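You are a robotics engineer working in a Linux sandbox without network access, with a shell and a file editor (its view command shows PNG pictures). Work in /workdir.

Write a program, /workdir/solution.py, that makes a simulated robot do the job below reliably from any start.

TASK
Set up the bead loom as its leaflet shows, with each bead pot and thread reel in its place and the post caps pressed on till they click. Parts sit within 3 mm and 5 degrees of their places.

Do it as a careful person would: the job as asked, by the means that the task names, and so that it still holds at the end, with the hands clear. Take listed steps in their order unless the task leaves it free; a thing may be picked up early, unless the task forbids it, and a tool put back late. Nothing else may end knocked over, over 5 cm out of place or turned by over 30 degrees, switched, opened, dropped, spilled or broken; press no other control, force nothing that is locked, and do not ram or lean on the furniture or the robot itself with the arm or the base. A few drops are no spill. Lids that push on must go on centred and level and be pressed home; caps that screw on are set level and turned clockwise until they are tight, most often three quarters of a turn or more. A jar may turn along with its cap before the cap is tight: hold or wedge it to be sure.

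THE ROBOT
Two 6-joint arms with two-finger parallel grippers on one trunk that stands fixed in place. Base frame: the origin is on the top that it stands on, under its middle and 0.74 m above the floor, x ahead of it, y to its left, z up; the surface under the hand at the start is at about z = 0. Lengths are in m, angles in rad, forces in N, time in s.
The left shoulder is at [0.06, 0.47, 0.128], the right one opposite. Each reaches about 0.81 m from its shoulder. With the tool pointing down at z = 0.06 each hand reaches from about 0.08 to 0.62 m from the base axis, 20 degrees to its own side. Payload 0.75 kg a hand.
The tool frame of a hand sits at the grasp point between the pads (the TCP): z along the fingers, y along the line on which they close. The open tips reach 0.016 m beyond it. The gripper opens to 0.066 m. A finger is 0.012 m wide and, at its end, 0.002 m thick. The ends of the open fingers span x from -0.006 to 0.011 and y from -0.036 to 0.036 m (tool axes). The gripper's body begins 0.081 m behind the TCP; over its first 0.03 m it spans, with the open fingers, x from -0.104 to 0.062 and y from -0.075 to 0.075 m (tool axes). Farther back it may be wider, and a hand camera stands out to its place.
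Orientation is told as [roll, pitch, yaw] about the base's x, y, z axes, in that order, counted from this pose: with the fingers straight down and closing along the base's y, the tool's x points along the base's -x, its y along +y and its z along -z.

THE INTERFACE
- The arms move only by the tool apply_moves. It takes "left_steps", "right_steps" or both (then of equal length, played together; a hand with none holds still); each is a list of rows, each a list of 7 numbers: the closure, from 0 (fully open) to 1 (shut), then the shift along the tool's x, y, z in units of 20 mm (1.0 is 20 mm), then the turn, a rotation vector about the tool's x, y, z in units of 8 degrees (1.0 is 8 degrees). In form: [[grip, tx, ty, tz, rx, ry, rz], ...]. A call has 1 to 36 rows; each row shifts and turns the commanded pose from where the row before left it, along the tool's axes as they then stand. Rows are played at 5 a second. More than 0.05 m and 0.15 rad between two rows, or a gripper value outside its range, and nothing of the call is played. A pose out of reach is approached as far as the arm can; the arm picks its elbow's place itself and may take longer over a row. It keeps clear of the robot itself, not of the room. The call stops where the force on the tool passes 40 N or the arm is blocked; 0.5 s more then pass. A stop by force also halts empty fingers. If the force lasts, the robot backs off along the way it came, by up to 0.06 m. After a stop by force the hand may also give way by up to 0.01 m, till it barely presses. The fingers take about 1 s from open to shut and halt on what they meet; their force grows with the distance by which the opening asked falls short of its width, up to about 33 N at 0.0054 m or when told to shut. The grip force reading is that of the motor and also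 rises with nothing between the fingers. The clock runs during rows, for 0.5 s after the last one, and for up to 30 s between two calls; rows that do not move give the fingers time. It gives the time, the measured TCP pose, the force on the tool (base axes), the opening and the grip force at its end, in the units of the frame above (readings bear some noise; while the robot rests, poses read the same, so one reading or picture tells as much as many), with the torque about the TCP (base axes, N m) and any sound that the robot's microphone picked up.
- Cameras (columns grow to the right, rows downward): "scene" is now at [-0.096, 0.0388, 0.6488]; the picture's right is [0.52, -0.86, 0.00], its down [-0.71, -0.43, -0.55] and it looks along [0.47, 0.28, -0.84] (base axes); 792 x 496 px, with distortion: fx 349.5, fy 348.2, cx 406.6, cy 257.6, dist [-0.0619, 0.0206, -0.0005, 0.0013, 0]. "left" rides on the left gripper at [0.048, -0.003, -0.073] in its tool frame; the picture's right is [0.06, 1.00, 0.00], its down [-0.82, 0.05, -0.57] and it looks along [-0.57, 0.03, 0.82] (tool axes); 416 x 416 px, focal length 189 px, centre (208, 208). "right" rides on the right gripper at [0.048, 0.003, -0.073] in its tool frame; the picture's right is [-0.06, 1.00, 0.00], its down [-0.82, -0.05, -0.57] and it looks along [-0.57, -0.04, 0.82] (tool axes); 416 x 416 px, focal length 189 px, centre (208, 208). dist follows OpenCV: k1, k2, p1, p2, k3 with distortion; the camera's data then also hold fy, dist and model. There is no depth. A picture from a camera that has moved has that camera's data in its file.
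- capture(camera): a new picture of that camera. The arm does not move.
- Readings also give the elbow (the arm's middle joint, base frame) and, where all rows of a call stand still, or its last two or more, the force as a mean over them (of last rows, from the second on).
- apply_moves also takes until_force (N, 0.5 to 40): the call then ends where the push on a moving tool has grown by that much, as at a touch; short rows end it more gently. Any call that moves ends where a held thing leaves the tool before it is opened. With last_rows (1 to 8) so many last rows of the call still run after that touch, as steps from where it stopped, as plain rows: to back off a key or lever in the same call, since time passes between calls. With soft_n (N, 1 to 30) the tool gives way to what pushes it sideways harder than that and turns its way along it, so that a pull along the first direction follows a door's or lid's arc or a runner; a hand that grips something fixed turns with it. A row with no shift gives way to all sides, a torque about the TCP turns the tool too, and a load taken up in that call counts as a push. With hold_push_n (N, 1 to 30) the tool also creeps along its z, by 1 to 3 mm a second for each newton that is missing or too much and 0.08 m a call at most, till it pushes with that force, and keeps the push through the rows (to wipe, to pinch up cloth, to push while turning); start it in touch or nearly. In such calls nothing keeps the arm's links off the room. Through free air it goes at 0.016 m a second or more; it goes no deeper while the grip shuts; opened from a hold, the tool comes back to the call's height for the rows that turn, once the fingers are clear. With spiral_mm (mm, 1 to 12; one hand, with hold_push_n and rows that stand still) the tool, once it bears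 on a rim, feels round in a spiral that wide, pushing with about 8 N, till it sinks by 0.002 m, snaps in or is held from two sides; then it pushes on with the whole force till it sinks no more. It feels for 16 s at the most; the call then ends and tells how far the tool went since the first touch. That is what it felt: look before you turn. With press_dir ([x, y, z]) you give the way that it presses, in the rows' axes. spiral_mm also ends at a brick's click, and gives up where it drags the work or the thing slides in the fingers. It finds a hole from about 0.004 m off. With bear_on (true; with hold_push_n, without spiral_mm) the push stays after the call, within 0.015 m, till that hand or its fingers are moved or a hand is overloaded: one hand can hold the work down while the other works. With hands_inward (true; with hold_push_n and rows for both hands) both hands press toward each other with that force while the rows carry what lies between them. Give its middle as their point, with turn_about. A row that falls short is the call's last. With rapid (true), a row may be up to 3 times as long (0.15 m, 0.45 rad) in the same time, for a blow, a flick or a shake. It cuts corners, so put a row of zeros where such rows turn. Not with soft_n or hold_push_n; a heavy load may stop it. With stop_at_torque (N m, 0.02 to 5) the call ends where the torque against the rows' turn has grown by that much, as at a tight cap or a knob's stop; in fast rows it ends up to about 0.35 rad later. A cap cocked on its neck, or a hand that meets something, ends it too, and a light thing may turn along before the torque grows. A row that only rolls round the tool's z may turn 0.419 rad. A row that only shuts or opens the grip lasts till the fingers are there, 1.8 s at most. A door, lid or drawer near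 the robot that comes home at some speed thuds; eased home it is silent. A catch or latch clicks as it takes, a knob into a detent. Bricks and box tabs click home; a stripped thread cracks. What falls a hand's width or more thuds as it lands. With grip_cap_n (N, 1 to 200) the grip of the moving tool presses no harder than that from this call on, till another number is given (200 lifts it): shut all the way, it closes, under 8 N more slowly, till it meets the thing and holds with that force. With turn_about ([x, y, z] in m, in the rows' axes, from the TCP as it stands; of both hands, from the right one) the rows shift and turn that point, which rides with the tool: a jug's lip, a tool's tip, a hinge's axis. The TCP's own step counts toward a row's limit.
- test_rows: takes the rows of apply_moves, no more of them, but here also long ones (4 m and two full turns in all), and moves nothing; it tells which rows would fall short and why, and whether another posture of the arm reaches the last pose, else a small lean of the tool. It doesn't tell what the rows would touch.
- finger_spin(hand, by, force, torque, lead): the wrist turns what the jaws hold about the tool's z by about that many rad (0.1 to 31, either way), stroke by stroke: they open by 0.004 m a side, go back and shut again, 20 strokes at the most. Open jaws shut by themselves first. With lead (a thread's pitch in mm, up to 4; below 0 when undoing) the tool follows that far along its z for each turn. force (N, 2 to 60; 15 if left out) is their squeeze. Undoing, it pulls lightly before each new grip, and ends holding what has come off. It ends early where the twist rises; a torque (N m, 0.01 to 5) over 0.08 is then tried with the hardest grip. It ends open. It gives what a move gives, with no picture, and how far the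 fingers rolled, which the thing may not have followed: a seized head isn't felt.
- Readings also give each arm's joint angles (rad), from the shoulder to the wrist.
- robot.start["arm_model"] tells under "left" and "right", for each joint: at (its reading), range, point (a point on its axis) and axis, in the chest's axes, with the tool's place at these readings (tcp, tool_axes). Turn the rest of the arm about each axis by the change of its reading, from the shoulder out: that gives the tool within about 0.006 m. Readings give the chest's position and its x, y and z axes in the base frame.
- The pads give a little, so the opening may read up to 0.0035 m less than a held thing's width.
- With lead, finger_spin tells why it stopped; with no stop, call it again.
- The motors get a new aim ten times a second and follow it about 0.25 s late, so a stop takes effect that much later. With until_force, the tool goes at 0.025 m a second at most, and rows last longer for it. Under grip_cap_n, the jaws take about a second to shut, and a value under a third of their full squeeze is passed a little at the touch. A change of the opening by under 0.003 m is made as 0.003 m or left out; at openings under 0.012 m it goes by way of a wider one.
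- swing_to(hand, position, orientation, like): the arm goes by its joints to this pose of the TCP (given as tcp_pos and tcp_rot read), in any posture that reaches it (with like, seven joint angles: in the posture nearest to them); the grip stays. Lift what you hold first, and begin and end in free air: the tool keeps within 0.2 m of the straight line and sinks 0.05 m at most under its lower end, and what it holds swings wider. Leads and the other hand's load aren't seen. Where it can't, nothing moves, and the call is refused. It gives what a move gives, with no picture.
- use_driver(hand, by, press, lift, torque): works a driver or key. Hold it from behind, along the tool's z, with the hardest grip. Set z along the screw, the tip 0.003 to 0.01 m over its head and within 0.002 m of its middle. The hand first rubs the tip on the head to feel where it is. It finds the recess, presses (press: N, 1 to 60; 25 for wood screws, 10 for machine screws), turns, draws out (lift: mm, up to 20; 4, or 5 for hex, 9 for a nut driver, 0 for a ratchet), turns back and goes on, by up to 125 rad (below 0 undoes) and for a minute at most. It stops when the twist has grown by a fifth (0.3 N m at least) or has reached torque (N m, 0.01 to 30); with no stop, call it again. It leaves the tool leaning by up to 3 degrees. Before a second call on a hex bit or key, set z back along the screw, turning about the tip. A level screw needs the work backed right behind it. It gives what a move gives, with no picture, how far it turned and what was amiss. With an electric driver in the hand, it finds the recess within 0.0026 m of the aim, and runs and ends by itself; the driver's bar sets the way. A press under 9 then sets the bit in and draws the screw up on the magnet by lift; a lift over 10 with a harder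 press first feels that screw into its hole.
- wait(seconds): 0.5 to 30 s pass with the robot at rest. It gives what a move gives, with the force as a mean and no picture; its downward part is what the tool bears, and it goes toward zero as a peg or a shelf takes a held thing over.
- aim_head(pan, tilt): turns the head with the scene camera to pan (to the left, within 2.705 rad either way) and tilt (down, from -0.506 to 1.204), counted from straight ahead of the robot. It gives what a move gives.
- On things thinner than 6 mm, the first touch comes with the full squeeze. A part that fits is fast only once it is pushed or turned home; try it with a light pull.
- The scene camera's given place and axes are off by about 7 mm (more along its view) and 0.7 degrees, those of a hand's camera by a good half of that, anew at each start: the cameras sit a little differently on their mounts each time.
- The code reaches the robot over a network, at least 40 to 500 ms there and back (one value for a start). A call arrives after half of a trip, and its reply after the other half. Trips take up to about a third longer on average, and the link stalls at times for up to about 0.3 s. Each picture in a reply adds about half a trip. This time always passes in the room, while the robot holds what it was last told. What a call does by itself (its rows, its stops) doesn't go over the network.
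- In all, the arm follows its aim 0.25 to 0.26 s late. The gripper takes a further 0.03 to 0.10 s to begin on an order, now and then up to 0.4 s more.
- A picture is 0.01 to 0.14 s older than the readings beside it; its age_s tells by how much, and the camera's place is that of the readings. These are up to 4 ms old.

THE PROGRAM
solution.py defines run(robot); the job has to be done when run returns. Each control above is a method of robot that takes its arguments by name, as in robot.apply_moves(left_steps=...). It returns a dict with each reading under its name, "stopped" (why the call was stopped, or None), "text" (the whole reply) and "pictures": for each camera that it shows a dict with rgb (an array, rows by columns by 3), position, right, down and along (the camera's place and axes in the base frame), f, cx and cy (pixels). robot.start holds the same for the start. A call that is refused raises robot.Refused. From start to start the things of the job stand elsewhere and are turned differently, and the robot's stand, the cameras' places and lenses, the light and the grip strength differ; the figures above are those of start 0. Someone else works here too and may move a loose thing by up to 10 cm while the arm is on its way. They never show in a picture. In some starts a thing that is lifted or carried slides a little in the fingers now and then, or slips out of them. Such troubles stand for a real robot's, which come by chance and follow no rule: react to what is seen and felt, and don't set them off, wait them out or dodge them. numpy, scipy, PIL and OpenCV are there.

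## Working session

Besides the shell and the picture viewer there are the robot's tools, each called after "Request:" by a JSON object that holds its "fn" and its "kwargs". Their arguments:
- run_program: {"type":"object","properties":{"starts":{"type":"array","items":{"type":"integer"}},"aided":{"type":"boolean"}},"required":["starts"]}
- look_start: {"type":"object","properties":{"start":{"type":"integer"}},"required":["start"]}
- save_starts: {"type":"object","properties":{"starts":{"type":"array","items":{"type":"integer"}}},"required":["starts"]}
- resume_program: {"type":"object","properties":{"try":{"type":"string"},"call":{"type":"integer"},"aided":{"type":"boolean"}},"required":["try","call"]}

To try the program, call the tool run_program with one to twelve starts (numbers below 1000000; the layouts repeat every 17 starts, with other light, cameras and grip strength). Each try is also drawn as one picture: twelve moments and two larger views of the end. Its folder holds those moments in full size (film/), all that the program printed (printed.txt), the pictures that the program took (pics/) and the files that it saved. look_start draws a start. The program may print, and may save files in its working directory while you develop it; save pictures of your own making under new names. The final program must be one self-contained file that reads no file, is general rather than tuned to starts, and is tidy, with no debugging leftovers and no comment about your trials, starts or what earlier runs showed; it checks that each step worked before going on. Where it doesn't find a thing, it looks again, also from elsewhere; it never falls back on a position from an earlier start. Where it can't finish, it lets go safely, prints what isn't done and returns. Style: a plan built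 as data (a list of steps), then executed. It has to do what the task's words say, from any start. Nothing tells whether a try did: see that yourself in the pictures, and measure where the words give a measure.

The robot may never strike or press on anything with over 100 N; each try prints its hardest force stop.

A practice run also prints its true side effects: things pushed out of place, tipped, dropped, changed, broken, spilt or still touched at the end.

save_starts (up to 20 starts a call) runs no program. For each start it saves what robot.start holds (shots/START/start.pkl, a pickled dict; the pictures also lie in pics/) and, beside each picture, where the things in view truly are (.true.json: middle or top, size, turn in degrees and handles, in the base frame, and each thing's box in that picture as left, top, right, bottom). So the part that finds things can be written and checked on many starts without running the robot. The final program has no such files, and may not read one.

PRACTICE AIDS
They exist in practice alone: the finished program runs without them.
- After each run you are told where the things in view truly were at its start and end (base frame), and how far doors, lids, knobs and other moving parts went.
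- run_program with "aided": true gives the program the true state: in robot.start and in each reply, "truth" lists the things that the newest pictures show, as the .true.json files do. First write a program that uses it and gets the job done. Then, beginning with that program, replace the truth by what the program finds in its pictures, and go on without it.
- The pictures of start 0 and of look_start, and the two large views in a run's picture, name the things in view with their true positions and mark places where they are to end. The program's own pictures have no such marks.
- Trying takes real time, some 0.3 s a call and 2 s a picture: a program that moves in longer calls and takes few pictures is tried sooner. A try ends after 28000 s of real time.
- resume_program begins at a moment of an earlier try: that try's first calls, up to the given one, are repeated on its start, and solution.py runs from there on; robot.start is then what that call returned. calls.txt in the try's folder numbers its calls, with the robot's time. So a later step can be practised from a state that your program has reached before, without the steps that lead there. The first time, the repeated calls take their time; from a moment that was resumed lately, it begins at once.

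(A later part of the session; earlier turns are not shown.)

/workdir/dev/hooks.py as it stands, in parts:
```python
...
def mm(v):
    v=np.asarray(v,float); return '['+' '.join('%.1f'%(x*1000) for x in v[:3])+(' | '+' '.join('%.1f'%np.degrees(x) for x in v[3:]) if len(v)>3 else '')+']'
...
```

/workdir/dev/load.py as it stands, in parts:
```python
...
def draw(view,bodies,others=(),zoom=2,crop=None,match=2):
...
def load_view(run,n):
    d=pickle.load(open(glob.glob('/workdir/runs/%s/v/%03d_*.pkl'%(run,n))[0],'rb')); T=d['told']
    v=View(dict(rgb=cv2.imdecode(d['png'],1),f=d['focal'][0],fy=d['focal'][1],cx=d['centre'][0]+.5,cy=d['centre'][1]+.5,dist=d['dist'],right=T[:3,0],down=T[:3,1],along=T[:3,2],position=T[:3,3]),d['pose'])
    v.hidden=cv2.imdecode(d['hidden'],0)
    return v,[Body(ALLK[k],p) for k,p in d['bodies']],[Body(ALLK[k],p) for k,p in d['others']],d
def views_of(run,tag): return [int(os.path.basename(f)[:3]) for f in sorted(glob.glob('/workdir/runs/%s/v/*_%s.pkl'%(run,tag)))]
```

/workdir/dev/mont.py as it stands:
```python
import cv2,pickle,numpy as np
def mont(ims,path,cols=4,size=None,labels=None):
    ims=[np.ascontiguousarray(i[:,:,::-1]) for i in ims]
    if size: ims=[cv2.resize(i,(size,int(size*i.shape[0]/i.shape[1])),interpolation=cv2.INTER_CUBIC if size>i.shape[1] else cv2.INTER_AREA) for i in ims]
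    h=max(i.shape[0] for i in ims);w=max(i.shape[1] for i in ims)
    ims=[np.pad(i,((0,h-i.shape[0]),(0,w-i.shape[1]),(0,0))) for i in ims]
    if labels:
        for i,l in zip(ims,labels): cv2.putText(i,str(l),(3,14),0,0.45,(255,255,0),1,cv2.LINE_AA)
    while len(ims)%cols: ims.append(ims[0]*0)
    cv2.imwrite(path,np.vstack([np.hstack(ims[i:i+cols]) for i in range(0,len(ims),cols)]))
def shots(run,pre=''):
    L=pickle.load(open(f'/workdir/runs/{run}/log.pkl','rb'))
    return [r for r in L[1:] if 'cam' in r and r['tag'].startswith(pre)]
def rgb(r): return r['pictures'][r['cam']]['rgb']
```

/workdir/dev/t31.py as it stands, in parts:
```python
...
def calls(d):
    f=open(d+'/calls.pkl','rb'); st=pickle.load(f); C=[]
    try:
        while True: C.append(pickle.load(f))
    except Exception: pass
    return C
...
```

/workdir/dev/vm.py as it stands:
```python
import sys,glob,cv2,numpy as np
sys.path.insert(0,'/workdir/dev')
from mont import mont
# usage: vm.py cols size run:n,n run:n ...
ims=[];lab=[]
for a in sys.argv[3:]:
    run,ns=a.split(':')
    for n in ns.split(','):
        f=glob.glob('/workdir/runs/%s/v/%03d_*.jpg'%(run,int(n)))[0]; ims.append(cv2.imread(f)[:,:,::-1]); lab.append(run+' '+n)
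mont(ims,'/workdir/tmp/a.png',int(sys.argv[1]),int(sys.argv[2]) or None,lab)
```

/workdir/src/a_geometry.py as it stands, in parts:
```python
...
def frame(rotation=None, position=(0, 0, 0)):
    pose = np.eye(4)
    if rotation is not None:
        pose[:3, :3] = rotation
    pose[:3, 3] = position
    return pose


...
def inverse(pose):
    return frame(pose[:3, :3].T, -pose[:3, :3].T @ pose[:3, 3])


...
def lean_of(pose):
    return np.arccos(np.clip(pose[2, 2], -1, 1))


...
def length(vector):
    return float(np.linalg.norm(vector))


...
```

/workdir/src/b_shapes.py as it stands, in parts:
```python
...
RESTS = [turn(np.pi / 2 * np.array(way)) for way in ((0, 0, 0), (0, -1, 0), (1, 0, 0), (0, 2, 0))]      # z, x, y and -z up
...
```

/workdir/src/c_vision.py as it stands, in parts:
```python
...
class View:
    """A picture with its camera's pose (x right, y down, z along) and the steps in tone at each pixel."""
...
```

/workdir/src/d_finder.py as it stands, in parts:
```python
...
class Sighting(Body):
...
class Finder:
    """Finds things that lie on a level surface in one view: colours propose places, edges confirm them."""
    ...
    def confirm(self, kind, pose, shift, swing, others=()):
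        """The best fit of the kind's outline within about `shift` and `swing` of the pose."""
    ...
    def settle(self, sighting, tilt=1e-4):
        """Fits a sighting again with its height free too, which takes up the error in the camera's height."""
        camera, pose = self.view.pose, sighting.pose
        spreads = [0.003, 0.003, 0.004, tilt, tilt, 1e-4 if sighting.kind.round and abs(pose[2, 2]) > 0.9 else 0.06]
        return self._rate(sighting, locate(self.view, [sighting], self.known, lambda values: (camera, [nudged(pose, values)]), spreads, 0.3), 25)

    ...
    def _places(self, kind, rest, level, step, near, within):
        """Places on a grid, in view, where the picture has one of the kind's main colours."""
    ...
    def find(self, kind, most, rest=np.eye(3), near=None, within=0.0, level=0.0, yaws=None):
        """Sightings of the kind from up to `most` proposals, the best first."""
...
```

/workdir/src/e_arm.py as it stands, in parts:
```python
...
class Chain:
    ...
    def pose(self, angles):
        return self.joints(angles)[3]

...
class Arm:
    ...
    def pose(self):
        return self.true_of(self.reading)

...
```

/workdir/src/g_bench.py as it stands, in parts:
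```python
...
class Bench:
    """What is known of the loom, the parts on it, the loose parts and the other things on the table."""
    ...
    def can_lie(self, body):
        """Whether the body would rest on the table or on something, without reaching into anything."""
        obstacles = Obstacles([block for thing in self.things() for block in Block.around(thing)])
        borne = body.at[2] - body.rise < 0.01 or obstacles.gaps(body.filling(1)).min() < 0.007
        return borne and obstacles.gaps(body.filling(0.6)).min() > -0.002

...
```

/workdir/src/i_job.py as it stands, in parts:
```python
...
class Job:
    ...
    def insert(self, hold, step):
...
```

```bash
cd /workdir && grep "DROPPED\|SETBACK\|!!\|==\|_fallen" runs/022_start52/log.txt | grep -v "snap\|sank and" | awk '/DROPPED/{f=1} f' | cut -c1-190 | head -75
```

```text
 352 c183 DROPPED yellow reel at [334.3 -35.6 156.4]
 352 c183 SETBACK the yellow reel has slipped out of the fingers
 378 c197 052_fallen merit 0.69 support 0.76 evidence 28 tilt 89 at [302.7 -60.2 13.9] yellow reel err [-2.3 -0.2 -1.1] 0.0
 383 c199 053_fallen merit 0.77 support 0.93 evidence 29 tilt 89 at [303.2 -60.1 15.6] yellow reel err [-1.8 -0.1 0.6] 0.0
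 383 c199 == yellow reel at 35, 36 mm  ASKEW RELAY to [215.0 -100.0 14.5] right from [303.2 -60.1 15.6] width 29 place [0.0 0.0 2.5] tilt 89>90 lean 0 roll 0.00 cost 0.2 0.4 18.6 cpu 32
 430 c219 == yellow reel at 35, 36 mm  ASKEW RELAY to [440.0 0.0 19.0] right from [214.7 -101.7 14.5] width 29 place [-2.5 0.0 2.5] tilt 90>0 lean -48 roll 0.00 cost 2.1 2.2 3.9 cpu 38
 482 c240 == yellow reel at 35, 36 mm   final left from [441.3 1.0 19.0] width 29 place [0.0 0.0 2.0] tilt 0>0 lean -24 roll 0.00 cost 0.4 0.7 0.0 cpu 41
 529 c266 == comb at -102, 0 mm   final left from [352.6 448.4 30.0] width 22 place [0.0 0.0 7.0] tilt 0>0 lean 0 roll 0.00 cost 0.0 0.1 0.0 cpu 42
 570 c290 == comb at 102, 0 mm   final left from [44.7 307.9 30.0] width 22 place [36.0 0.0 7.0] tilt 0>0 lean 12 roll -0.44 cost 8.9 1.8 0.0 cpu 44
 588 c300 SETBACK the fingers have not closed on the comb as they should
 606 c309 == comb at 102, 0 mm   final left from [40.4 306.7 30.0] width 22 place [36.0 0.0 7.0] tilt 0>0 lean 12 roll -0.44 cost 11.0 1.8 0.0 cpu 48
 649 c333 == post at -145, -46 mm   final left from [443.8 441.9 32.0] width 22 place [0.0 0.0 5.0] tilt 0>0 lean 0 roll 0.00 cost 0.1 0.1 0.0 cpu 51
 692 c357 == post at -145, 46 mm   final left from [159.3 310.7 32.0] width 22 place [0.0 0.0 5.0] tilt 0>0 lean 12 roll 0.00 cost 1.9 0.3 0.0 cpu 53
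 733 c381 == post at 145, -46 mm   final left from [103.0 186.3 32.0] width 22 place [0.0 0.0 5.0] tilt 0>0 lean -24 roll 0.00 cost 1.7 0.7 0.0 cpu 54
 757 c394 !! apply_moves  {'heard': 'thud'}
 760 c396 DROPPED post at [175.8 83.9 190.4]
 760 c396 SETBACK the post has slipped out of the fingers
 845 c426 == post at 145, -46 mm   final left from [92.6 113.7 32.0] width 22 place [0.0 0.0 5.0] tilt 0>0 lean 24 roll -0.44 cost 8.9 1.8 0.0 cpu 73
 915 c450 == post at 145, -46 mm   final left from [92.5 112.2 31.7] width 22 place [0.0 0.0 5.0] tilt 0>0 lean -24 roll 0.22 cost 7.9 2.7 0.0 cpu 90
1002 c486 127_fallen merit 0.71 support 0.95 evidence 74 tilt 90 at [92.1 151.0 9.8] post err [-2.9 1.0 -1.2] -0.1
1011 c488 128_fallen merit 0.60 support 0.95 evidence 37 tilt 90 at [92.4 149.8 10.0] post err [-2.6 -0.2 -1.0] -0.1
1011 c488 == post at 145, 46 mm  ASKEW RELAY to [440.0 450.0 10.8] left from [92.4 149.8 10.0] width 26 place [-2.5 0.0 2.5] tilt 90>90 lean -24 roll 0.00 cost 1.4 0.8 18.3 cpu 102
1051 c507 == post at 145, 46 mm  ASKEW RELAY to [265.0 375.0 32.0] left from [440.2 448.8 10.8] width 26 place [-2.5 0.0 2.5] tilt 90>0 lean -48 roll 0.00 cost 2.2 1.3 3.0 cpu 106
1100 c528 == post at 145, 46 mm   final left from [364.1 475.8 32.0] width 22 place [0.0 0.0 5.0] tilt 0>0 lean -12 roll 0.00 cost 0.2 0.2 0.0 cpu 107
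1142 c553 == roller at -145, 0 mm   final left from [426.0 199.1 11.5] width 20 place [0.0 0.0 -0.8] tilt 0>9 lean 0 roll 0.00 cost 0.1 0.5 0.0 cpu 109
1184 c577 == roller at 145, 0 mm   final left from [209.7 423.0 11.5] width 20 place [0.0 0.0 -0.8] tilt 17>0 lean 0 roll 0.00 cost 2.3 0.9 0.0 cpu 112
1244 c603 == cap at -145, -46 mm   RELAY to [440.0 0.0 8.0] right from [402.9 -52.1 8.0] width 34 place [0.0 0.0 2.5] tilt 0>0 lean -24 roll 0.00 cost 0.7 0.7 4.4 cpu 125
1300 c624 == cap at -145, -46 mm   final left from [439.7 2.1 8.0] width 34 place [0.0 0.0 2.5] tilt 0>0 lean 24 roll 0.00 cost 0.8 1.0 0.0 cpu 129
1349 c648 == cap at -145, 46 mm   RELAY to [440.0 0.0 8.0] right from [416.6 -108.7 8.0] width 34 place [0.0 0.0 2.5] tilt 0>0 lean -24 roll 0.00 cost 0.7 0.7 4.2 cpu 137
1385 c661 !! apply_moves  {'heard': 'thud'}
1389 c663 DROPPED cap at [434.6 -14.0 146.6]
1389 c663 SETBACK the cap has slipped out of the fingers
1416 c679 167_fallen merit 0.65 support 0.94 evidence 14 tilt 90 at [421.8 -42.2 14.7] cap err [-2.2 -0.2 -0.3] -0.2
1422 c681 168_fallen merit 0.71 support 0.93 evidence 19 tilt 93 at [420.3 -39.8 16.9] cap err [-3.7 2.2 1.9] -66.0
1422 c681 == cap at -145, 46 mm  ASKEW RELAY to [365.0 -125.0 16.8] right from [420.3 -39.8 16.9] width 30 place [-2.5 0.0 2.5] tilt 93>90 lean -24 roll 0.00 cost 0.3 1.5 19.4 cpu 155
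1437 c684 SETBACK the cap is not where it was
1457 c696 174_fallen merit 0.94 support 0.99 evidence 46 tilt 90 at [421.4 -41.8 15.5] cap err [-2.6 0.2 0.5] 0.4
1463 c698 175_fallen merit 0.78 support 0.96 evidence 31 tilt 91 at [421.3 -41.7 15.1] cap err [-2.7 0.3 0.1] 0.7
1463 c698 == cap at -145, 46 mm  ASKEW RELAY to [140.0 -150.0 14.8] right from [421.3 -41.7 15.1] width 34 place [2.5 0.0 2.5] tilt 91>90 lean 24 roll 0.00 cost 0.9 0.7 18.0 cpu 177
1522 c718 == cap at -145, 46 mm  ASKEW RELAY to [440.0 0.0 8.0] right from [140.7 -149.1 14.8] width 34 place [2.5 0.0 2.5] tilt 90>0 lean 42 roll 0.00 cost 1.5 2.2 4.2 cpu 183
1570 c739 == cap at -145, 46 mm   final left from [441.2 1.7 8.0] width 34 place [0.0 0.0 2.5] tilt 0>0 lean -24 roll 0.00 cost 0.7 1.0 0.0 cpu 188
1673 c792 SETBACK the cap does not go in
1764 c840 SETBACK the cap does not go in
1850 c885 SETBACK the cap does not go in
1936 c930 SETBACK the cap does not go in
1968 c945 == cap at 145, -46 mm   final left from [439.9 475.5 8.0] width 34 place [0.0 0.0 2.5] tilt 0>0 lean 0 roll 0.00 cost 0.1 0.8 0.0 cpu 209
2061 c996 SETBACK the cap does not go in
2152 c1042 SETBACK the cap does not go in
2253 c1095 SETBACK the cap does not go in
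2345 c1142 SETBACK the cap does not go in
2375 c1156 == cap at 145, -46 mm   final left from [439.1 475.5 8.0] width 30 place [0.0 0.0 2.5] tilt 0>0 lean 0 roll 0.00 cost 0.1 1.3 0.0 cpu 222
2476 c1209 SETBACK the cap does not go in
2565 c1255 SETBACK the cap does not go in
2606 c1277 == cap at -145, 46 mm   final left from [438.8 475.0 8.0] width 34 place [0.0 0.0 2.5] tilt 0>0 lean 0 roll 0.00 cost 0.1 0.3 0.0 cpu 232
2713 c1330 SETBACK the cap does not go in
2806 c1379 SETBACK the cap does not go in
2902 c1427 SETBACK the cap does not go in
2994 c1475 SETBACK the cap does not go in
3090 c1524 !! apply_moves stopped in row 19 (left hand): the force on the tool passed its limit at 40 N (the readings are from after the {}
3092 c1525 SETBACK the cap does not go in
3168 c1565 !! apply_moves stopped in row 18 (left hand): the force on the tool passed its limit at 43 N (the readings are from after the {}
3187 c1576 !! apply_moves stopped in row 18 (left hand): the force on the tool passed its limit at 41 N (the readings are from after the {}
3189 c1577 SETBACK the cap does not go in
3203 c1582 == cap at -145, 46 mm NO WAY [270.0 467.0 273.2]
3203 c1582 SETBACK no way was found to bring the cap to its place
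3213 c1589 == cap at -145, 46 mm NO WAY [266.5 472.0 273.7]
3213 c1589 SETBACK no way was found to bring the cap to its place
3223 c1596 == cap at -145, 46 mm NO WAY [269.3 468.3 275.7]
3223 c1596 SETBACK no way was found to bring the cap to its place
3232 c1603 == cap at -145, 46 mm NO WAY [267.1 468.2 273.6]
3232 c1603 SETBACK no way was found to bring the cap to its place
3241 c1610 == cap at -145, 46 mm NO WAY [267.0 470.6 272.9]
3241 c1610 SETBACK no way was found to bring the cap to its place
3251 c1617 == cap at -145, 46 mm NO WAY [267.5 468.8 273.1]
3251 c1617 SETBACK no way was found to bring the cap to its place
```

```bash
cd /workdir && grep -v "creep" runs/022_start52/log.txt | awk '$1>=1470 && $1<1680' | cut -c1-200 | head -50; grep "_survey\|_fallen" runs/022_start54/log.txt | awk '$1>=591 && $1<700' | cut -c1-120; python3 dev/vm.py 4 470 022_start54:81,83,85,90 022_start52:180,181,185,186
```

```text
1487 c700 176_spot merit 0.94 support 0.98 moved [-0.5 -0.7 1.4 | -0.0 0.0 -0.3] cap err [-3.2 -0.4 1.5] 0.4
1491 c703 177_spot merit 0.80 support 0.95 moved [-0.4 -0.3 1.0 | 0.0 0.0 0.2] cap err [-3.7 -0.7 2.5] 0.6
1500 c708 gripped width 33.1 off [0.8 1.2 -0.2 | 0.2 -0.3 0.4]
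1502 c709 -- put RELAY at [140.0 -150.0 14.8] cost 0.7
1508 c711 held first 0.96 best 0.96 change [-0.6 -0.0 -0.2 | 0.0 0.1 -0.0]
1508 c711 178_held  cap err [-3.5 0.4 2.3] -0.3
1518 c716 stood [0.7 0.7 4.9 | 0.6 -0.0 -0.5]
1522 c718 == cap at -145, 46 mm  ASKEW RELAY to [440.0 0.0 8.0] right from [140.7 -149.1 14.8] width 34 place [2.5 0.0 2.5] tilt 90>0 lean 42 roll 0.00 cost 1.5 2.2 4.2 cpu 183
1529 c721 179_spot merit 0.82 support 0.99 moved [0.6 -0.2 0.2 | 0.0 0.0 -0.3] cap err [-2.7 0.7 -0.0] -0.3
1533 c724 180_spot merit 0.88 support 0.97 moved [-0.4 -0.5 -0.4 | 0.0 0.0 -0.1] cap err [-3.1 0.2 -0.4] -0.5
1543 c729 gripped width 33.1 off [-1.0 0.0 -1.4 | 0.1 -0.0 0.3]
1546 c730 -- put RELAY at [440.0 0.0 8.0] cost 2.2
1555 c732 held first 0.96 best 0.96 change [-1.3 0.0 -1.0 | 0.0 0.0 0.0]
1555 c732 181_held  cap err [-3.1 0.3 0.3] 0.3
1565 c737 stood [1.2 1.6 -0.3 | 0.8 -0.2 -0.0]
1570 c739 == cap at -145, 46 mm   final left from [441.2 1.7 8.0] width 34 place [0.0 0.0 2.5] tilt 0>0 lean -24 roll 0.00 cost 0.7 1.0 0.0 cpu 188
1581 c743 182_spot merit 0.59 support 0.81 moved [-0.3 2.3 0.5 | -0.0 0.0 -0.2] cap err [-3.1 1.0 0.5] -0.2
1585 c746 183_spot merit 0.68 support 0.94 moved [0.2 0.3 0.1 | 0.0 0.0 0.2] cap err [-2.9 1.2 0.6] 0.1
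1592 c750 gripped width 33.1 off [-0.5 -1.9 -1.3 | -0.1 0.1 -0.1]
1595 c751 -- put final cost 1.2
1599 c753 held first 0.58 best 0.58 change [-0.2 -0.0 -0.0 | 0.0 0.0 -0.0]
1599 c753 184_loom seen True [np.float64(0.58), np.float64(0.64)] cap err [-3.1 0.3 -0.5] -0.6; loom err [-3.0 0.7 0.0] -0.1
1604 c756 held first 0.49 best 0.49 change [0.1 -0.0 0.0 | -0.0 0.0 0.0]
1604 c756 185_loom seen True [np.float64(0.55), np.float64(0.53), np.float64(0.49)] cap err [-3.1 0.6 -0.1] -0.3; loom err [-2.9 0.7 0.0] -0.1
1611 c760 at corner [0.7 0.7 0. ] [5.1 -6.0 11.8 | 13.2 14.4 -0.3] cap [0.328, 0.295, 0.095] yaw -89 z [0.08, 0.11]
1616 c761 hooked [2.4 -1.9 7.9 | -1.0 -0.7 0.3] cap [0.325, 0.299, 0.091] yaw -87 z [0.083, 0.099] [-6.8, 1.5, 16.6]
1617 c763 held first 0.60 best 0.60 change [-0.1 -0.0 -0.1 | 0.0 0.0 -0.0]
1617 c763 186_loom seen True [np.float64(0.65), np.float64(0.63), np.float64(0.59)] cap err [-3.6 0.8 -0.0] 0.0; loom err [-3.0 0.6 0.0] -0.0
1623 c766 held first 0.60 best 0.62 change [-0.3 -0.0 0.6 | 0.0 -0.4 -0.0]
1623 c766 187_loom seen True [np.float64(0.66), np.float64(0.63), np.float64(0.59)] cap err [-3.5 0.9 -0.9] 0.1; loom err [-3.0 0.8 0.0] -0.1
1630 c770 at corner [-0.7 -0.7  0. ] [-5.3 5.8 11.6 | -13.5 -14.9 0.1] cap [0.318, 0.307, 0.095] yaw -89 z [0.08, 0.11]
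1634 c771 hooked [3.7 1.4 7.1 | -0.3 -1.3 0.7] cap [0.327, 0.303, 0.092] yaw -86 z [0.082, 0.102] [6.1, 2.0, 15.2]
1636 c773 held first 0.41 best 0.62 change [0.2 0.1 -4.0 | -0.0 -0.0 0.0]
1636 c773 188_loom seen True [np.float64(0.67)] cap err [-2.2 0.8 1.0] -0.4; loom err [-2.8 0.5 0.0] -0.1
1641 c776 held first 0.57 best 0.57 change [-0.4 0.0 0.5 | -0.0 -0.4 0.0]
1641 c776 189_loom seen True [np.float64(0.66), np.float64(0.63), np.float64(0.59)] cap err [-1.7 1.1 0.3] 0.5; loom err [-2.8 0.5 0.0] -0.1
1648 c780 at corner [-0.7  0.7  0. ] [7.1 7.6 13.3 | -14.7 12.9 0.0] cap [0.329, 0.308, 0.095] yaw -86 z [0.079, 0.111]
1653 c781 hooked [3.1 -1.6 10.8 | -0.6 -1.8 0.4] cap [0.326, 0.299, 0.094] yaw -87 z [0.085, 0.102] [2.1, 6.0, 29.1]
1655 c783 held first 0.52 best 0.52 change [-0.2 -0.0 -0.1 | -0.0 0.0 -0.0]
1655 c783 190_loom seen True [np.float64(0.67)] cap err [-2.7 0.5 -0.1] 0.3; loom err [-2.6 0.6 0.0] -0.1
1660 c786 held first 0.52 best 0.52 change [0.0 -0.0 0.1 | 0.0 -0.0 -0.0]
1660 c786 191_loom seen True [np.float64(0.61), np.float64(0.59), np.float64(0.55)] cap err [-2.9 0.0 0.3] -0.1; loom err [-2.8 0.6 0.0] -0.2
1667 c790 at corner [ 0.7 -0.7  0. ] [-7.7 -8.4 10.9 | 14.5 -13.5 -0.5] cap [0.315, 0.292, 0.094] yaw -86 z [0.078, 0.109]
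1671 c791 hooked [2.2 -1.6 11.0 | -0.9 -0.8 0.3] cap [0.325, 0.299, 0.094] yaw -87 z [0.086, 0.102] [2.1, -3.0, 31.9]
1673 c792 SETBACK the cap does not go in
 598 c364 077_survey missing ['comb', 'comb'] leaflets 2 merits cap:0.86 cap:0.84 post:0.77 roller:0.64 cpu 64
 603 c366 078_survey missing ['comb', 'comb'] leaflets 2 merits cap:0.86 cap:0.84 post:0.77 roller:0.64 cpu 65
 606 c368 079_survey missing ['comb', 'comb'] leaflets 2 merits cap:0.86 cap:0.84 post:0.77 roller:0.64 cpu 66
 613 c372 080_survey missing ['comb'] leaflets 2 merits cap:0.84 post:0.77 roller:0.64 comb:0.57 cpu 68
 613 c372 081_fallen merit 0.72 support 0.96 evidence 78 tilt 90 at [407.5 133.7 9.5] comb err [0.5 -0.3 -1.5] -60.0
 631 c377 082_survey missing ['comb'] leaflets 2 merits cap:0.84 post:0.77 roller:0.64 comb:0.57 cpu 76
 631 c377 083_fallen merit 0.85 support 0.93 evidence 70 tilt 90 at [408.3 132.6 11.1] comb err [1.3 -1.4 0.1] -67.9
 647 c381 084_survey missing ['comb'] leaflets 2 merits cap:0.84 post:0.77 roller:0.64 comb:0.57 cpu 85
 647 c381 085_fallen merit 0.72 support 0.91 evidence 39 tilt 90 at [407.9 131.8 10.7] comb err [0.9 -2.2 -0.3] -52.8
 664 c385 086_survey missing ['comb'] leaflets 2 merits cap:0.84 post:0.77 roller:0.64 comb:0.57 cpu 94
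 675 c387 087_survey missing ['comb'] leaflets 2 merits cap:0.84 post:0.77 roller:0.64 comb:0.57 cpu 100
 687 c390 088_survey missing ['comb'] leaflets 2 merits cap:0.84 post:0.77 roller:0.64 comb:0.57 cpu 107
 698 c392 089_survey missing ['comb'] leaflets 2 merits cap:0.84 post:0.77 roller:0.64 comb:0.57 cpu 113
 698 c392 090_fallen merit 0.56 support 0.62 evidence 25 tilt 110 at [405.4 127.9 26.7] comb err [-1.6 -6.1 15.7] 0.9
```

View /workdir/tmp/a.png

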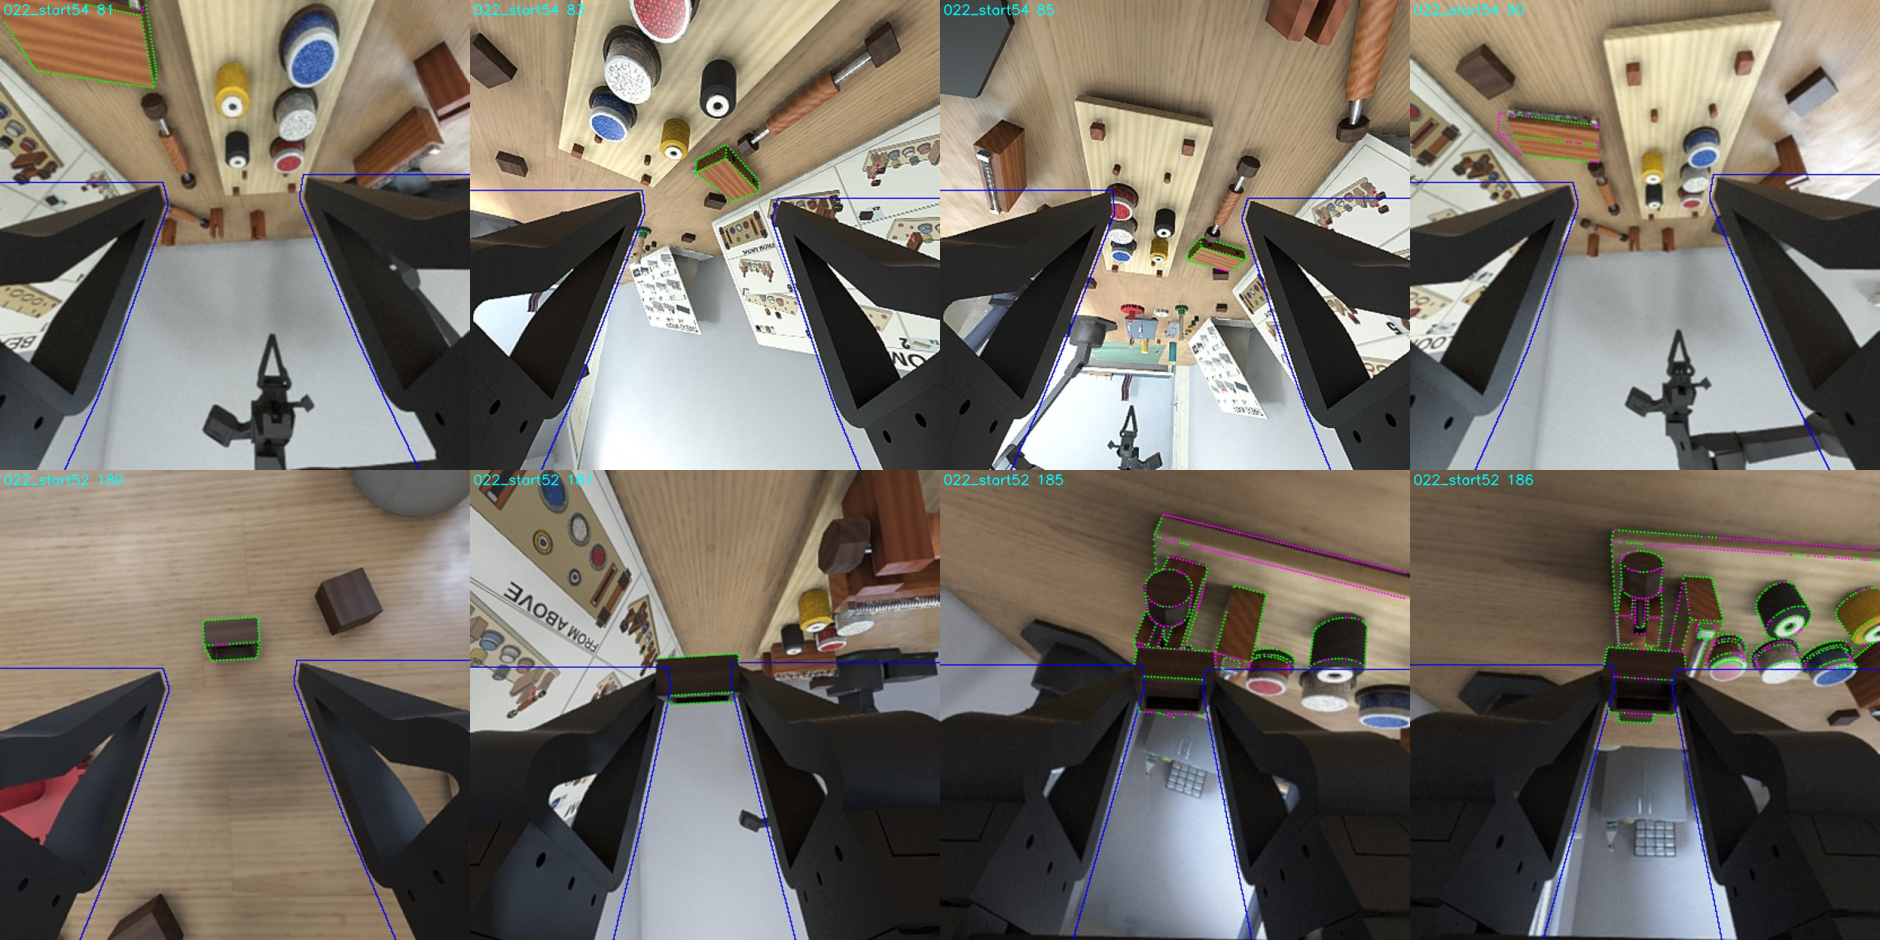

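```bash
cd /workdir && cat > dev/t42.py <<'E'
exec(open('/workdir/dev/load.py').read())
def both(run,n):
    v,b,o,d=load_view(run,n); f=Finder(v,o); k=b[0].kind; out=[]
    for p in (b[0].pose,b[0].pose@frame(RESTS[3])):
        s=f.settle(Sighting(k,p)); out.append((s.support,s.seen,s.colour,(s.support-0.45)*s.seen*s.colour))
    return k,np.degrees(lean_of(b[0].pose)),out
if __name__=='__main__':
    for n in (167,168,169,174,175,176,177,179,180,182,183):
        try: k,t,o=both('022_start52',n); print(n,k.name,'%.0f'%t,np.round(o[0],2),np.round(o[1],2))
        except Exception as e: print(n,e)
    R={}
    for run in [r.split('/')[-1] for r in sorted(glob.glob('/workdir/runs/021*'))+sorted(glob.glob('/workdir/runs/022_start5[0138]'))]:
        for n in views_of(run,'spot'):
            d=pickle.load(open(glob.glob('/workdir/runs/%s/v/%03d_*.pkl'%(run,n))[0],'rb'))
            if d['bodies'][0][0].split()[-1] in('reel','roller'): continue
            k,t,o=both(run,n); R.setdefault(k.name,[]).append(o[1][3]/max(o[0][3],1))
    for k,r in R.items(): print(k,len(r),np.round(np.percentile(r,[10,50,75,90,97,100]),2))
E
python3 dev/t42.py; python3 - <<'E'
import pickle
f=open('/workdir/runs/022_start54/calls.pkl','rb'); pickle.load(f); i=0
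while i<382:
    n,k,r,a=pickle.load(f); i+=1
    if i>370: print(i,n,r.get('clock'),r.get('left_tcp_pos'),r.get('right_tcp_pos'),k.get('camera'))
E
ls runs/022_start54/pics | sed -n 60,75p | tr '\n' ' '
```

```text
167 cap 90 [ 0.94 65.73  0.48 15.43] [ 0.8  77.1   0.48 13.12]
168 cap 93 [ 0.92 87.35  0.59 24.46] [  0.82 102.49   0.59  22.47]
169 cap 93 [  0.51 149.39   0.66   5.5 ] [  0.51 109.14   0.65   3.99]
174 cap 90 [ 0.98 99.95  0.91 48.36] [  0.89 126.2    0.89  49.05]
175 cap 91 [  0.95 102.32   0.64  33.17] [  0.79 137.32   0.64  30.3 ]
176 cap 91 [  0.99 101.97   0.92  50.12] [  0.93 115.7    0.92  50.7 ]
177 cap 91 [ 0.95 84.55  0.71 30.27] [ 0.95 84.55  0.71 30.27]
179 cap 90 [ 0.99 96.19  0.69 35.75] [  0.87 121.3    0.69  35.04]
180 cap 90 [  0.97 147.48   0.82  63.42] [  0.87 186.85   0.82  64.65]
182 cap 0 [  0.81 110.02   0.52  20.63] [  0.82 157.27   0.52  29.89]
183 cap 0 [  0.94 171.37   0.52  43.66] [  0.9  241.99   0.52  56.84]
red pot 32 [-0.11 -0.03  0.01  0.04  0.05  0.11]
white pot 31 [0.29 0.42 0.59 0.72 0.81 0.89]
blue pot 24 [-0.18 -0.1  -0.08 -0.05 -0.02 -0.01]
comb 52 [0.13 0.23 0.3  0.4  0.43 0.46]
post 112 [0.42 0.62 0.75 0.84 0.91 0.99]
cap 169 [0.49 0.67 0.74 0.79 0.89 0.98]
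371 apply_moves 613.2 [0.2726, 0.4715, 0.2683] [0.2914, 0.1284, 0.1832] None
372 capture None None None right
373 apply_moves 624.7 [0.272, 0.4714, 0.2687] [0.2718, -0.4713, 0.2734] None
374 apply_moves 627.5 [0.3839, 0.1761, 0.1438] [0.2707, -0.4725, 0.273] None
375 capture None None None left
376 apply_moves 631.7 [0.2788, 0.2773, 0.1783] [0.2699, -0.4727, 0.2729] None
377 capture None None None left
378 apply_moves 641.6 [0.3832, 0.1733, 0.147] [0.2692, -0.4727, 0.2728] None
379 capture None None None left
380 apply_moves 647.5 [0.3037, 0.4062, 0.1764] [0.2688, -0.4727, 0.2729] None
381 capture None None None left
382 apply_moves 658.9 [0.3816, 0.1718, 0.1471] [0.2681, -0.4729, 0.2733] None
1010_left.png 1012_left.json 1012_left.png 1014_left.json 1014_left.png 1016_left.json 1016_left.png 1018_left.json 1018_left.png 1021_right.json 1021_right.png 1023_right.json 1023_right.png 1026_left.json 1026_left.png 1028_left.json 
```

```bash
cd /workdir && ls runs/022_start54/pics | grep "^37[0-9]\|^38[0-3]" | tr '\n' ' '; grep -n " 37[3-6] \|^37[3-6]" runs/022_start54/calls.txt | cut -c1-120 | head -5; python3 - <<'E'
import sys; sys.path.insert(0,'/workdir/dev')
from mont import *
import glob,cv2
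f=sorted(glob.glob('/workdir/runs/022_start54/pics/37[4-6]_*.png')+glob.glob('/workdir/runs/022_start54/pics/37[89]_*.png'))
print(f); mont([cv2.imread(x)[:,:,::-1] for x in f],'/workdir/tmp/a.png',3,416,[x[-14:] for x in f])
E
```

```text
374_left.json 374_left.png 379_left.json 379_left.png 373:373 624.7 s apply_moves
374:374 627.5 s apply_moves
375:375 627.6 s capture
376:376 631.7 s apply_moves
['/workdir/runs/022_start54/pics/374_left.png', '/workdir/runs/022_start54/pics/379_left.png']
```

View /workdir/tmp/a.png

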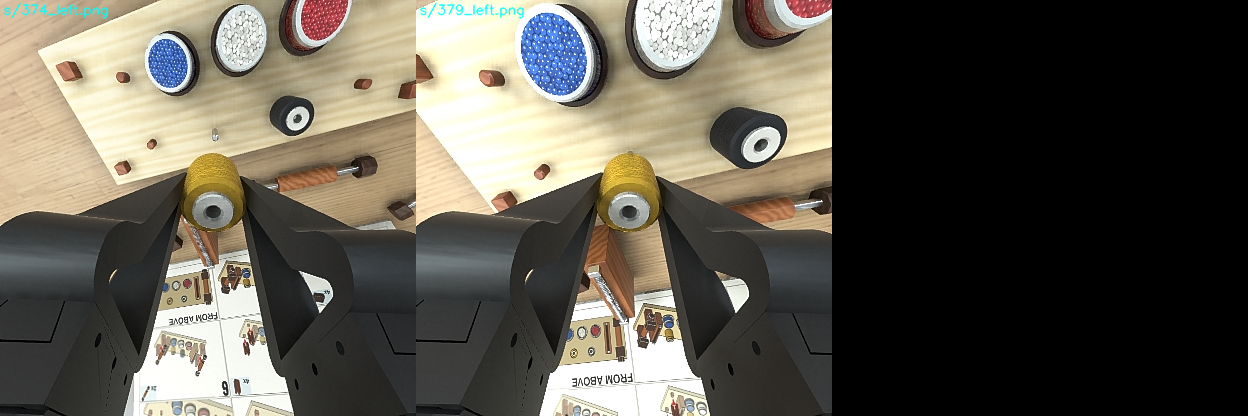

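```bash
cd /workdir && cat > dev/t43.py <<'E'
exec(open('/workdir/dev/load.py').read())
import json
run='022_start54'
v0,b,o,d=load_view(run,83)
fs=sorted(glob.glob('/workdir/runs/%s/pics/*_left.json'%run),key=lambda f:int(os.path.basename(f).split('_')[0]))
i=min(range(len(fs)),key=lambda i:length(np.array(json.load(open(fs[i]))['position'])-v0.told_pose[:3,3]))
j=json.load(open(fs[i-1])); j['rgb']=cv2.imread(fs[i-1][:-4]+'png')[:,:,::-1].copy()
v=View(j); v.pose=v0.pose@inverse(v0.told_pose)@v.told_pose; v.hidden=v0.hidden
f=Finder(v,o); k=b[0].kind
print(fs[i-1])
class B:
    def things(s): return o
for rest in k.rests:
    for level in (0,0.022):
        print(rest[2],level,len(f._places(k,rest,level,0.004,b[0].at,0.05)),[(round(s.merit,2),round(s.support,2),round(s.colour,2),mm(s.at)) for s in f.find(k,3,rest,b[0].at,0.05,level)])
s=f.settle(f.confirm(k,b[0].pose,0.014,0.2)); print(s.support,s.colour,s.seen,mm(s.at),Bench.can_lie(B(),s))
cv2.imwrite('tmp/a.png',draw(v,[s],o,1.5)[:,:,::-1])
E
python3 dev/t43.py
```

```text
/workdir/runs/022_start54/pics/419_left.json
[0. 0. 1.] 0 320 []
[0. 0. 1.] 0.022 343 []
[1. 0. 0.] 0 295 []
[1. 0. 0.] 0.022 320 []
[0. 1. 0.] 0 366 [(np.float64(0.11), np.float64(0.25), np.float64(0.2), '[393.9 160.5 48.0]'), (np.float64(0.08), np.float64(0.17), np.float64(0.2), '[400.2 152.8 48.0]')]
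[0. 1. 0.] 0.022 400 []
[-0.  0. -1.] 0 320 [(np.float64(0.08), np.float64(0.17), np.float64(0.21), '[408.2 145.9 30.0]')]
[-0.  0. -1.] 0.022 343 []
0.5742979572007981 0.1970497830224404 359.14462757422564 [407.4 132.5 9.9] True
```

View /workdir/tmp/a.png

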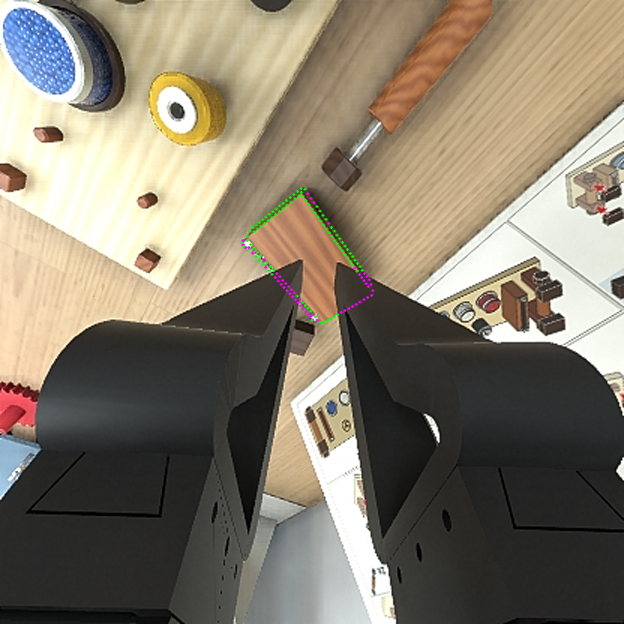

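```bash
cd /workdir && grep -v "creep" runs/022_start52/log.txt | awk '$1>=570 && $1<625' | cut -c1-190 | head -14; grep -h "gripped" runs/02[12]*/log.txt | awk '{print $5}' | sort -n | uniq -c | awk '{printf "%s:%s ",$2,$1}'; echo;  grep "DROPPED\|SETBACK\|==\|_fallen" runs/022_start55/log.txt | grep -A6 "DROPPED" | cut -c1-170; cat dev/t37.py | head -40
```

```text
 570 c289 let go comb [0.278, 0.256, 0.049] yaw 92 z [0.019, 0.079]
 570 c290 070_loom seen True [np.float64(0.72)] loom err [-2.7 1.1 0.0] -0.4
 570 c290 071_check comb at -102, 0 mm support 0.84 off [-0.3 0.1 -0.0 | 0.0 0.5 -0.1] comb err [-2.7 1.1 -0.0] 0.5
 570 c290 == comb at 102, 0 mm   final left from [44.7 307.9 30.0] width 22 place [36.0 0.0 7.0] tilt 0>0 lean 12 roll -0.44 cost 8.9 1.8 0.0 cpu 44
 574 c292 072_spot merit 0.72 support 0.91 moved [-0.8 1.1 -1.6 | 0.0 -0.0 0.5] comb err [-3.2 0.0 -1.6] 0.1
 578 c295 073_spot merit 0.67 support 0.81 moved [0.0 0.1 0.5 | 0.0 -0.0 -0.0] comb err [-3.1 0.1 -1.0] 0.1
 588 c300 gripped width 27.9 off [0.6 -0.0 -0.6 | -0.0 0.1 0.1]
 588 c300 SETBACK the fingers have not closed on the comb as they should
 598 c305 074_survey missing ['post'] leaflets 2 merits cap:0.85 post:0.78 comb:0.68 post:0.63 cpu 47
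 598 c305     loom err [-2.6 0.9 0.0] -0.3; roller err [-1.9 0.8 -0.5] -0.1; cap err [-89.6 -102.9 0.0] 39.9; cap err [-2.3 0.7 0.0] -1.1
 602 c307 075_survey missing ['post'] leaflets 2 merits cap:0.85 post:0.78 comb:0.68 post:0.63 cpu 47
 602 c307     loom err [-2.6 0.9 0.0] -0.3; roller err [-1.9 0.8 -0.5] -0.1; cap err [-89.6 -102.9 0.0] 39.9; cap err [-2.3 0.7 0.0] -1.1
 606 c309 076_survey missing ['post'] leaflets 2 merits cap:0.85 post:0.78 comb:0.68 post:0.63 cpu 48
 606 c309     loom err [-2.6 0.9 0.0] -0.3; roller err [-1.9 0.8 -0.5] -0.1; cap err [-89.6 -102.9 0.0] 39.9; cap err [-2.3 0.7 0.0] -1.1
6.9:1 11.8:1 19.2:1 19.5:1 19.6:6 19.7:4 19.8:21 19.9:3 20.0:2 20.7:2 20.8:6 20.9:2 21.0:6 21.1:35 21.2:9 21.3:28 21.4:1 21.5:11 24.8:1 25.0:1 25.1:1 25.2:6 25.3:1 27.3:3 27.4:4 27.5:6 27.6:13 27.7:8 27.8:6 27.9:3 29.0:2 29.1:11 29.2:4 29.3:4 33.0:9 33.1:36 33.2:5 33.3:23 34.0:3 34.2:11 34.3:18 34.4:3 34.5:7 34.6:5 34.7:2 
 596 c331 DROPPED roller at [471.1 -141.0 138.7]
 596 c331 SETBACK the roller has slipped out of the fingers
 620 c344 087_fallen merit 0.78 support 0.91 evidence 127 tilt 0 at [402.0 -180.5 11.8] roller err [1.0 1.5 -0.2] 0.1
 627 c346 088_fallen merit 0.72 support 0.79 evidence 83 tilt 1 at [402.0 -179.4 11.5] roller err [1.0 2.6 -0.5] 0.1
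 627 c346 == roller at 145, 0 mm   final right from [402.0 -179.4 11.5] width 20 place [0.0 0.0 -0.8] tilt 0>17 lean 0 roll 0.00 cost 1.8 0.6 0.0 cpu 40
 671 c370 == cap at -145, -46 mm   RELAY to [415.0 -25.0 8.0] right from [436.2 -127.8 8.0] width 34 place [0.0 0.0 2.5] tilt 0>0 lean -12 roll 0.00 cost 0.3 0.5 4.3 cpu 
 704 c384 DROPPED cap at [430.5 -75.1 143.1]
 704 c384 SETBACK the cap has slipped out of the fingers
 725 c398 101_fallen merit 0.84 support 0.99 evidence 68 tilt 0 at [432.2 -91.4 8.8] cap err [2.2 2.6 0.8] -0.1
 731 c400 102_fallen merit 0.93 support 0.99 evidence 49 tilt 0 at [431.1 -92.4 8.7] cap err [1.1 1.6 0.7] -0.4
 731 c400 == cap at -145, -46 mm   RELAY to [415.0 0.0 8.0] right from [365.5 -177.4 8.0] width 34 place [0.0 0.0 2.5] tilt 0>0 lean -24 roll 0.00 cost 0.9 1.1 4.3 cpu 63
 777 c419 == cap at -145, -46 mm   final left from [415.6 1.6 8.0] width 34 place [0.0 0.0 2.5] tilt 0>0 lean 24 roll 0.00 cost 0.7 1.1 0.0 cpu 65
 838 c451 == cap at -145, 46 mm   RELAY to [415.0 0.0 8.0] right from [109.7 -245.8 8.0] width 34 place [0.0 0.0 2.5] tilt 0>0 lean 24 roll 0.00 cost 1.0 1.2 4.1 cpu 73
 873 c467 DROPPED cap at [287.2 -60.5 148.2]
 873 c467 SETBACK the cap has slipped out of the fingers
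 901 c483 118_fallen merit 0.79 support 0.96 evidence 69 tilt 179 at [269.9 -151.9 8.8] cap err [1.9 3.1 0.8] -0.4
 907 c485 119_fallen merit 0.71 support 0.82 evidence 39 tilt 179 at [269.4 -152.5 8.2] cap err [1.4 2.5 0.2] -0.1
 907 c485 == cap at -145, 46 mm  ASKEW RELAY to [190.0 -200.0 8.0] right from [269.4 -152.5 8.2] width 34 place [0.0 0.0 2.5] tilt 179>180 lean 0 roll 0.00 cost 0.0 0.2 3
 948 c504 == cap at -145, 46 mm  ASKEW RELAY to [415.0 0.0 14.8] right from [190.7 -199.7 8.0] width 34 place [-2.5 0.0 2.5] tilt 180>90 lean -48 roll 0.00 cost 2.5 4.1 1
1006 c525 == cap at -145, 46 mm  ASKEW RELAY to [365.0 450.0 8.0] left from [415.6 0.9 14.8] width 34 place [2.5 0.0 2.5] tilt 90>0 lean 42 roll 0.00 cost 2.0 2.0 3.0 cpu
import sys; sys.path.insert(0,'dev')
from load import *; from fallen import *
R={**pickle.load(open('tmp/fall_fhead.pkl','rb')),**pickle.load(open('tmp/fall_fhand.pkl','rb'))}
C=fallen_cases()
T={}
for i,c in enumerate(C):
    d=load_view(c['run'],c['fhead'])[3]; T[i]=np.array(min(d['truth'],key=lambda t:length(np.array(t['centre'])-c['at']))['centre'])
def ok(i,pose):
    c=C[i]; k=KINDS[c['kind']]; tilt=np.degrees(lean_of(pose)); t=c['tilt']
    if k.shape=='reel': tilt=min(tilt,180-tilt); t=min(t,180-t)
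    if k.shape=='roller': tilt=t
    return length(pose[:3,3]-T[i])<0.011, abs(tilt-t)<15
scores={'merit':lambda s,n,c:s*c**.5,'ev':lambda s,n,c:(s-.45)*n*c,'ev.5':lambda s,n,c:(s-.45)*n*c**.5,'ev55':lambda s,n,c:(s-.55)*n*c**.5,'evs':lambda s,n,c:(s-.45)*n**.5*c**.5,'evs2':lambda s,n,c:(s-.3)*n**.5*c**.5,'s2':lambda s,n,c:s*s*n**.5*c**.5,'s3':lambda s,n,c:s**3*n**.7*c**.5}
if __name__=='__main__':
  for name,f in scores.items():
    for pen in (1,0.9,0.8):
        row=[]
        for tag in ('fhead','fhand','fnear'):
            good=[];pos=0
            for i in range(len(C)):
                S=R.get((i,tag))
                if not S: continue
                def sc(j):
                    p=S[j][0]; lvl=abs(p[2,3]-Body(KINDS[C[i]['kind']],p).rise)>0.008
                    return f(*S[j][1:])*(pen if j%2 else 1)*(pen if lvl else 1)*(1 if p[2,2]>0.7 else pen**.5)
                j=max(range(len(S)),key=sc); a,b=ok(i,S[j][0]); pos+=a
                if not(a and b): good.append(i)
            row.append('%s pos %d bad %s'%(tag,pos,len(good) if tag=='fhead' else good))
        print(name,pen,*row)
```

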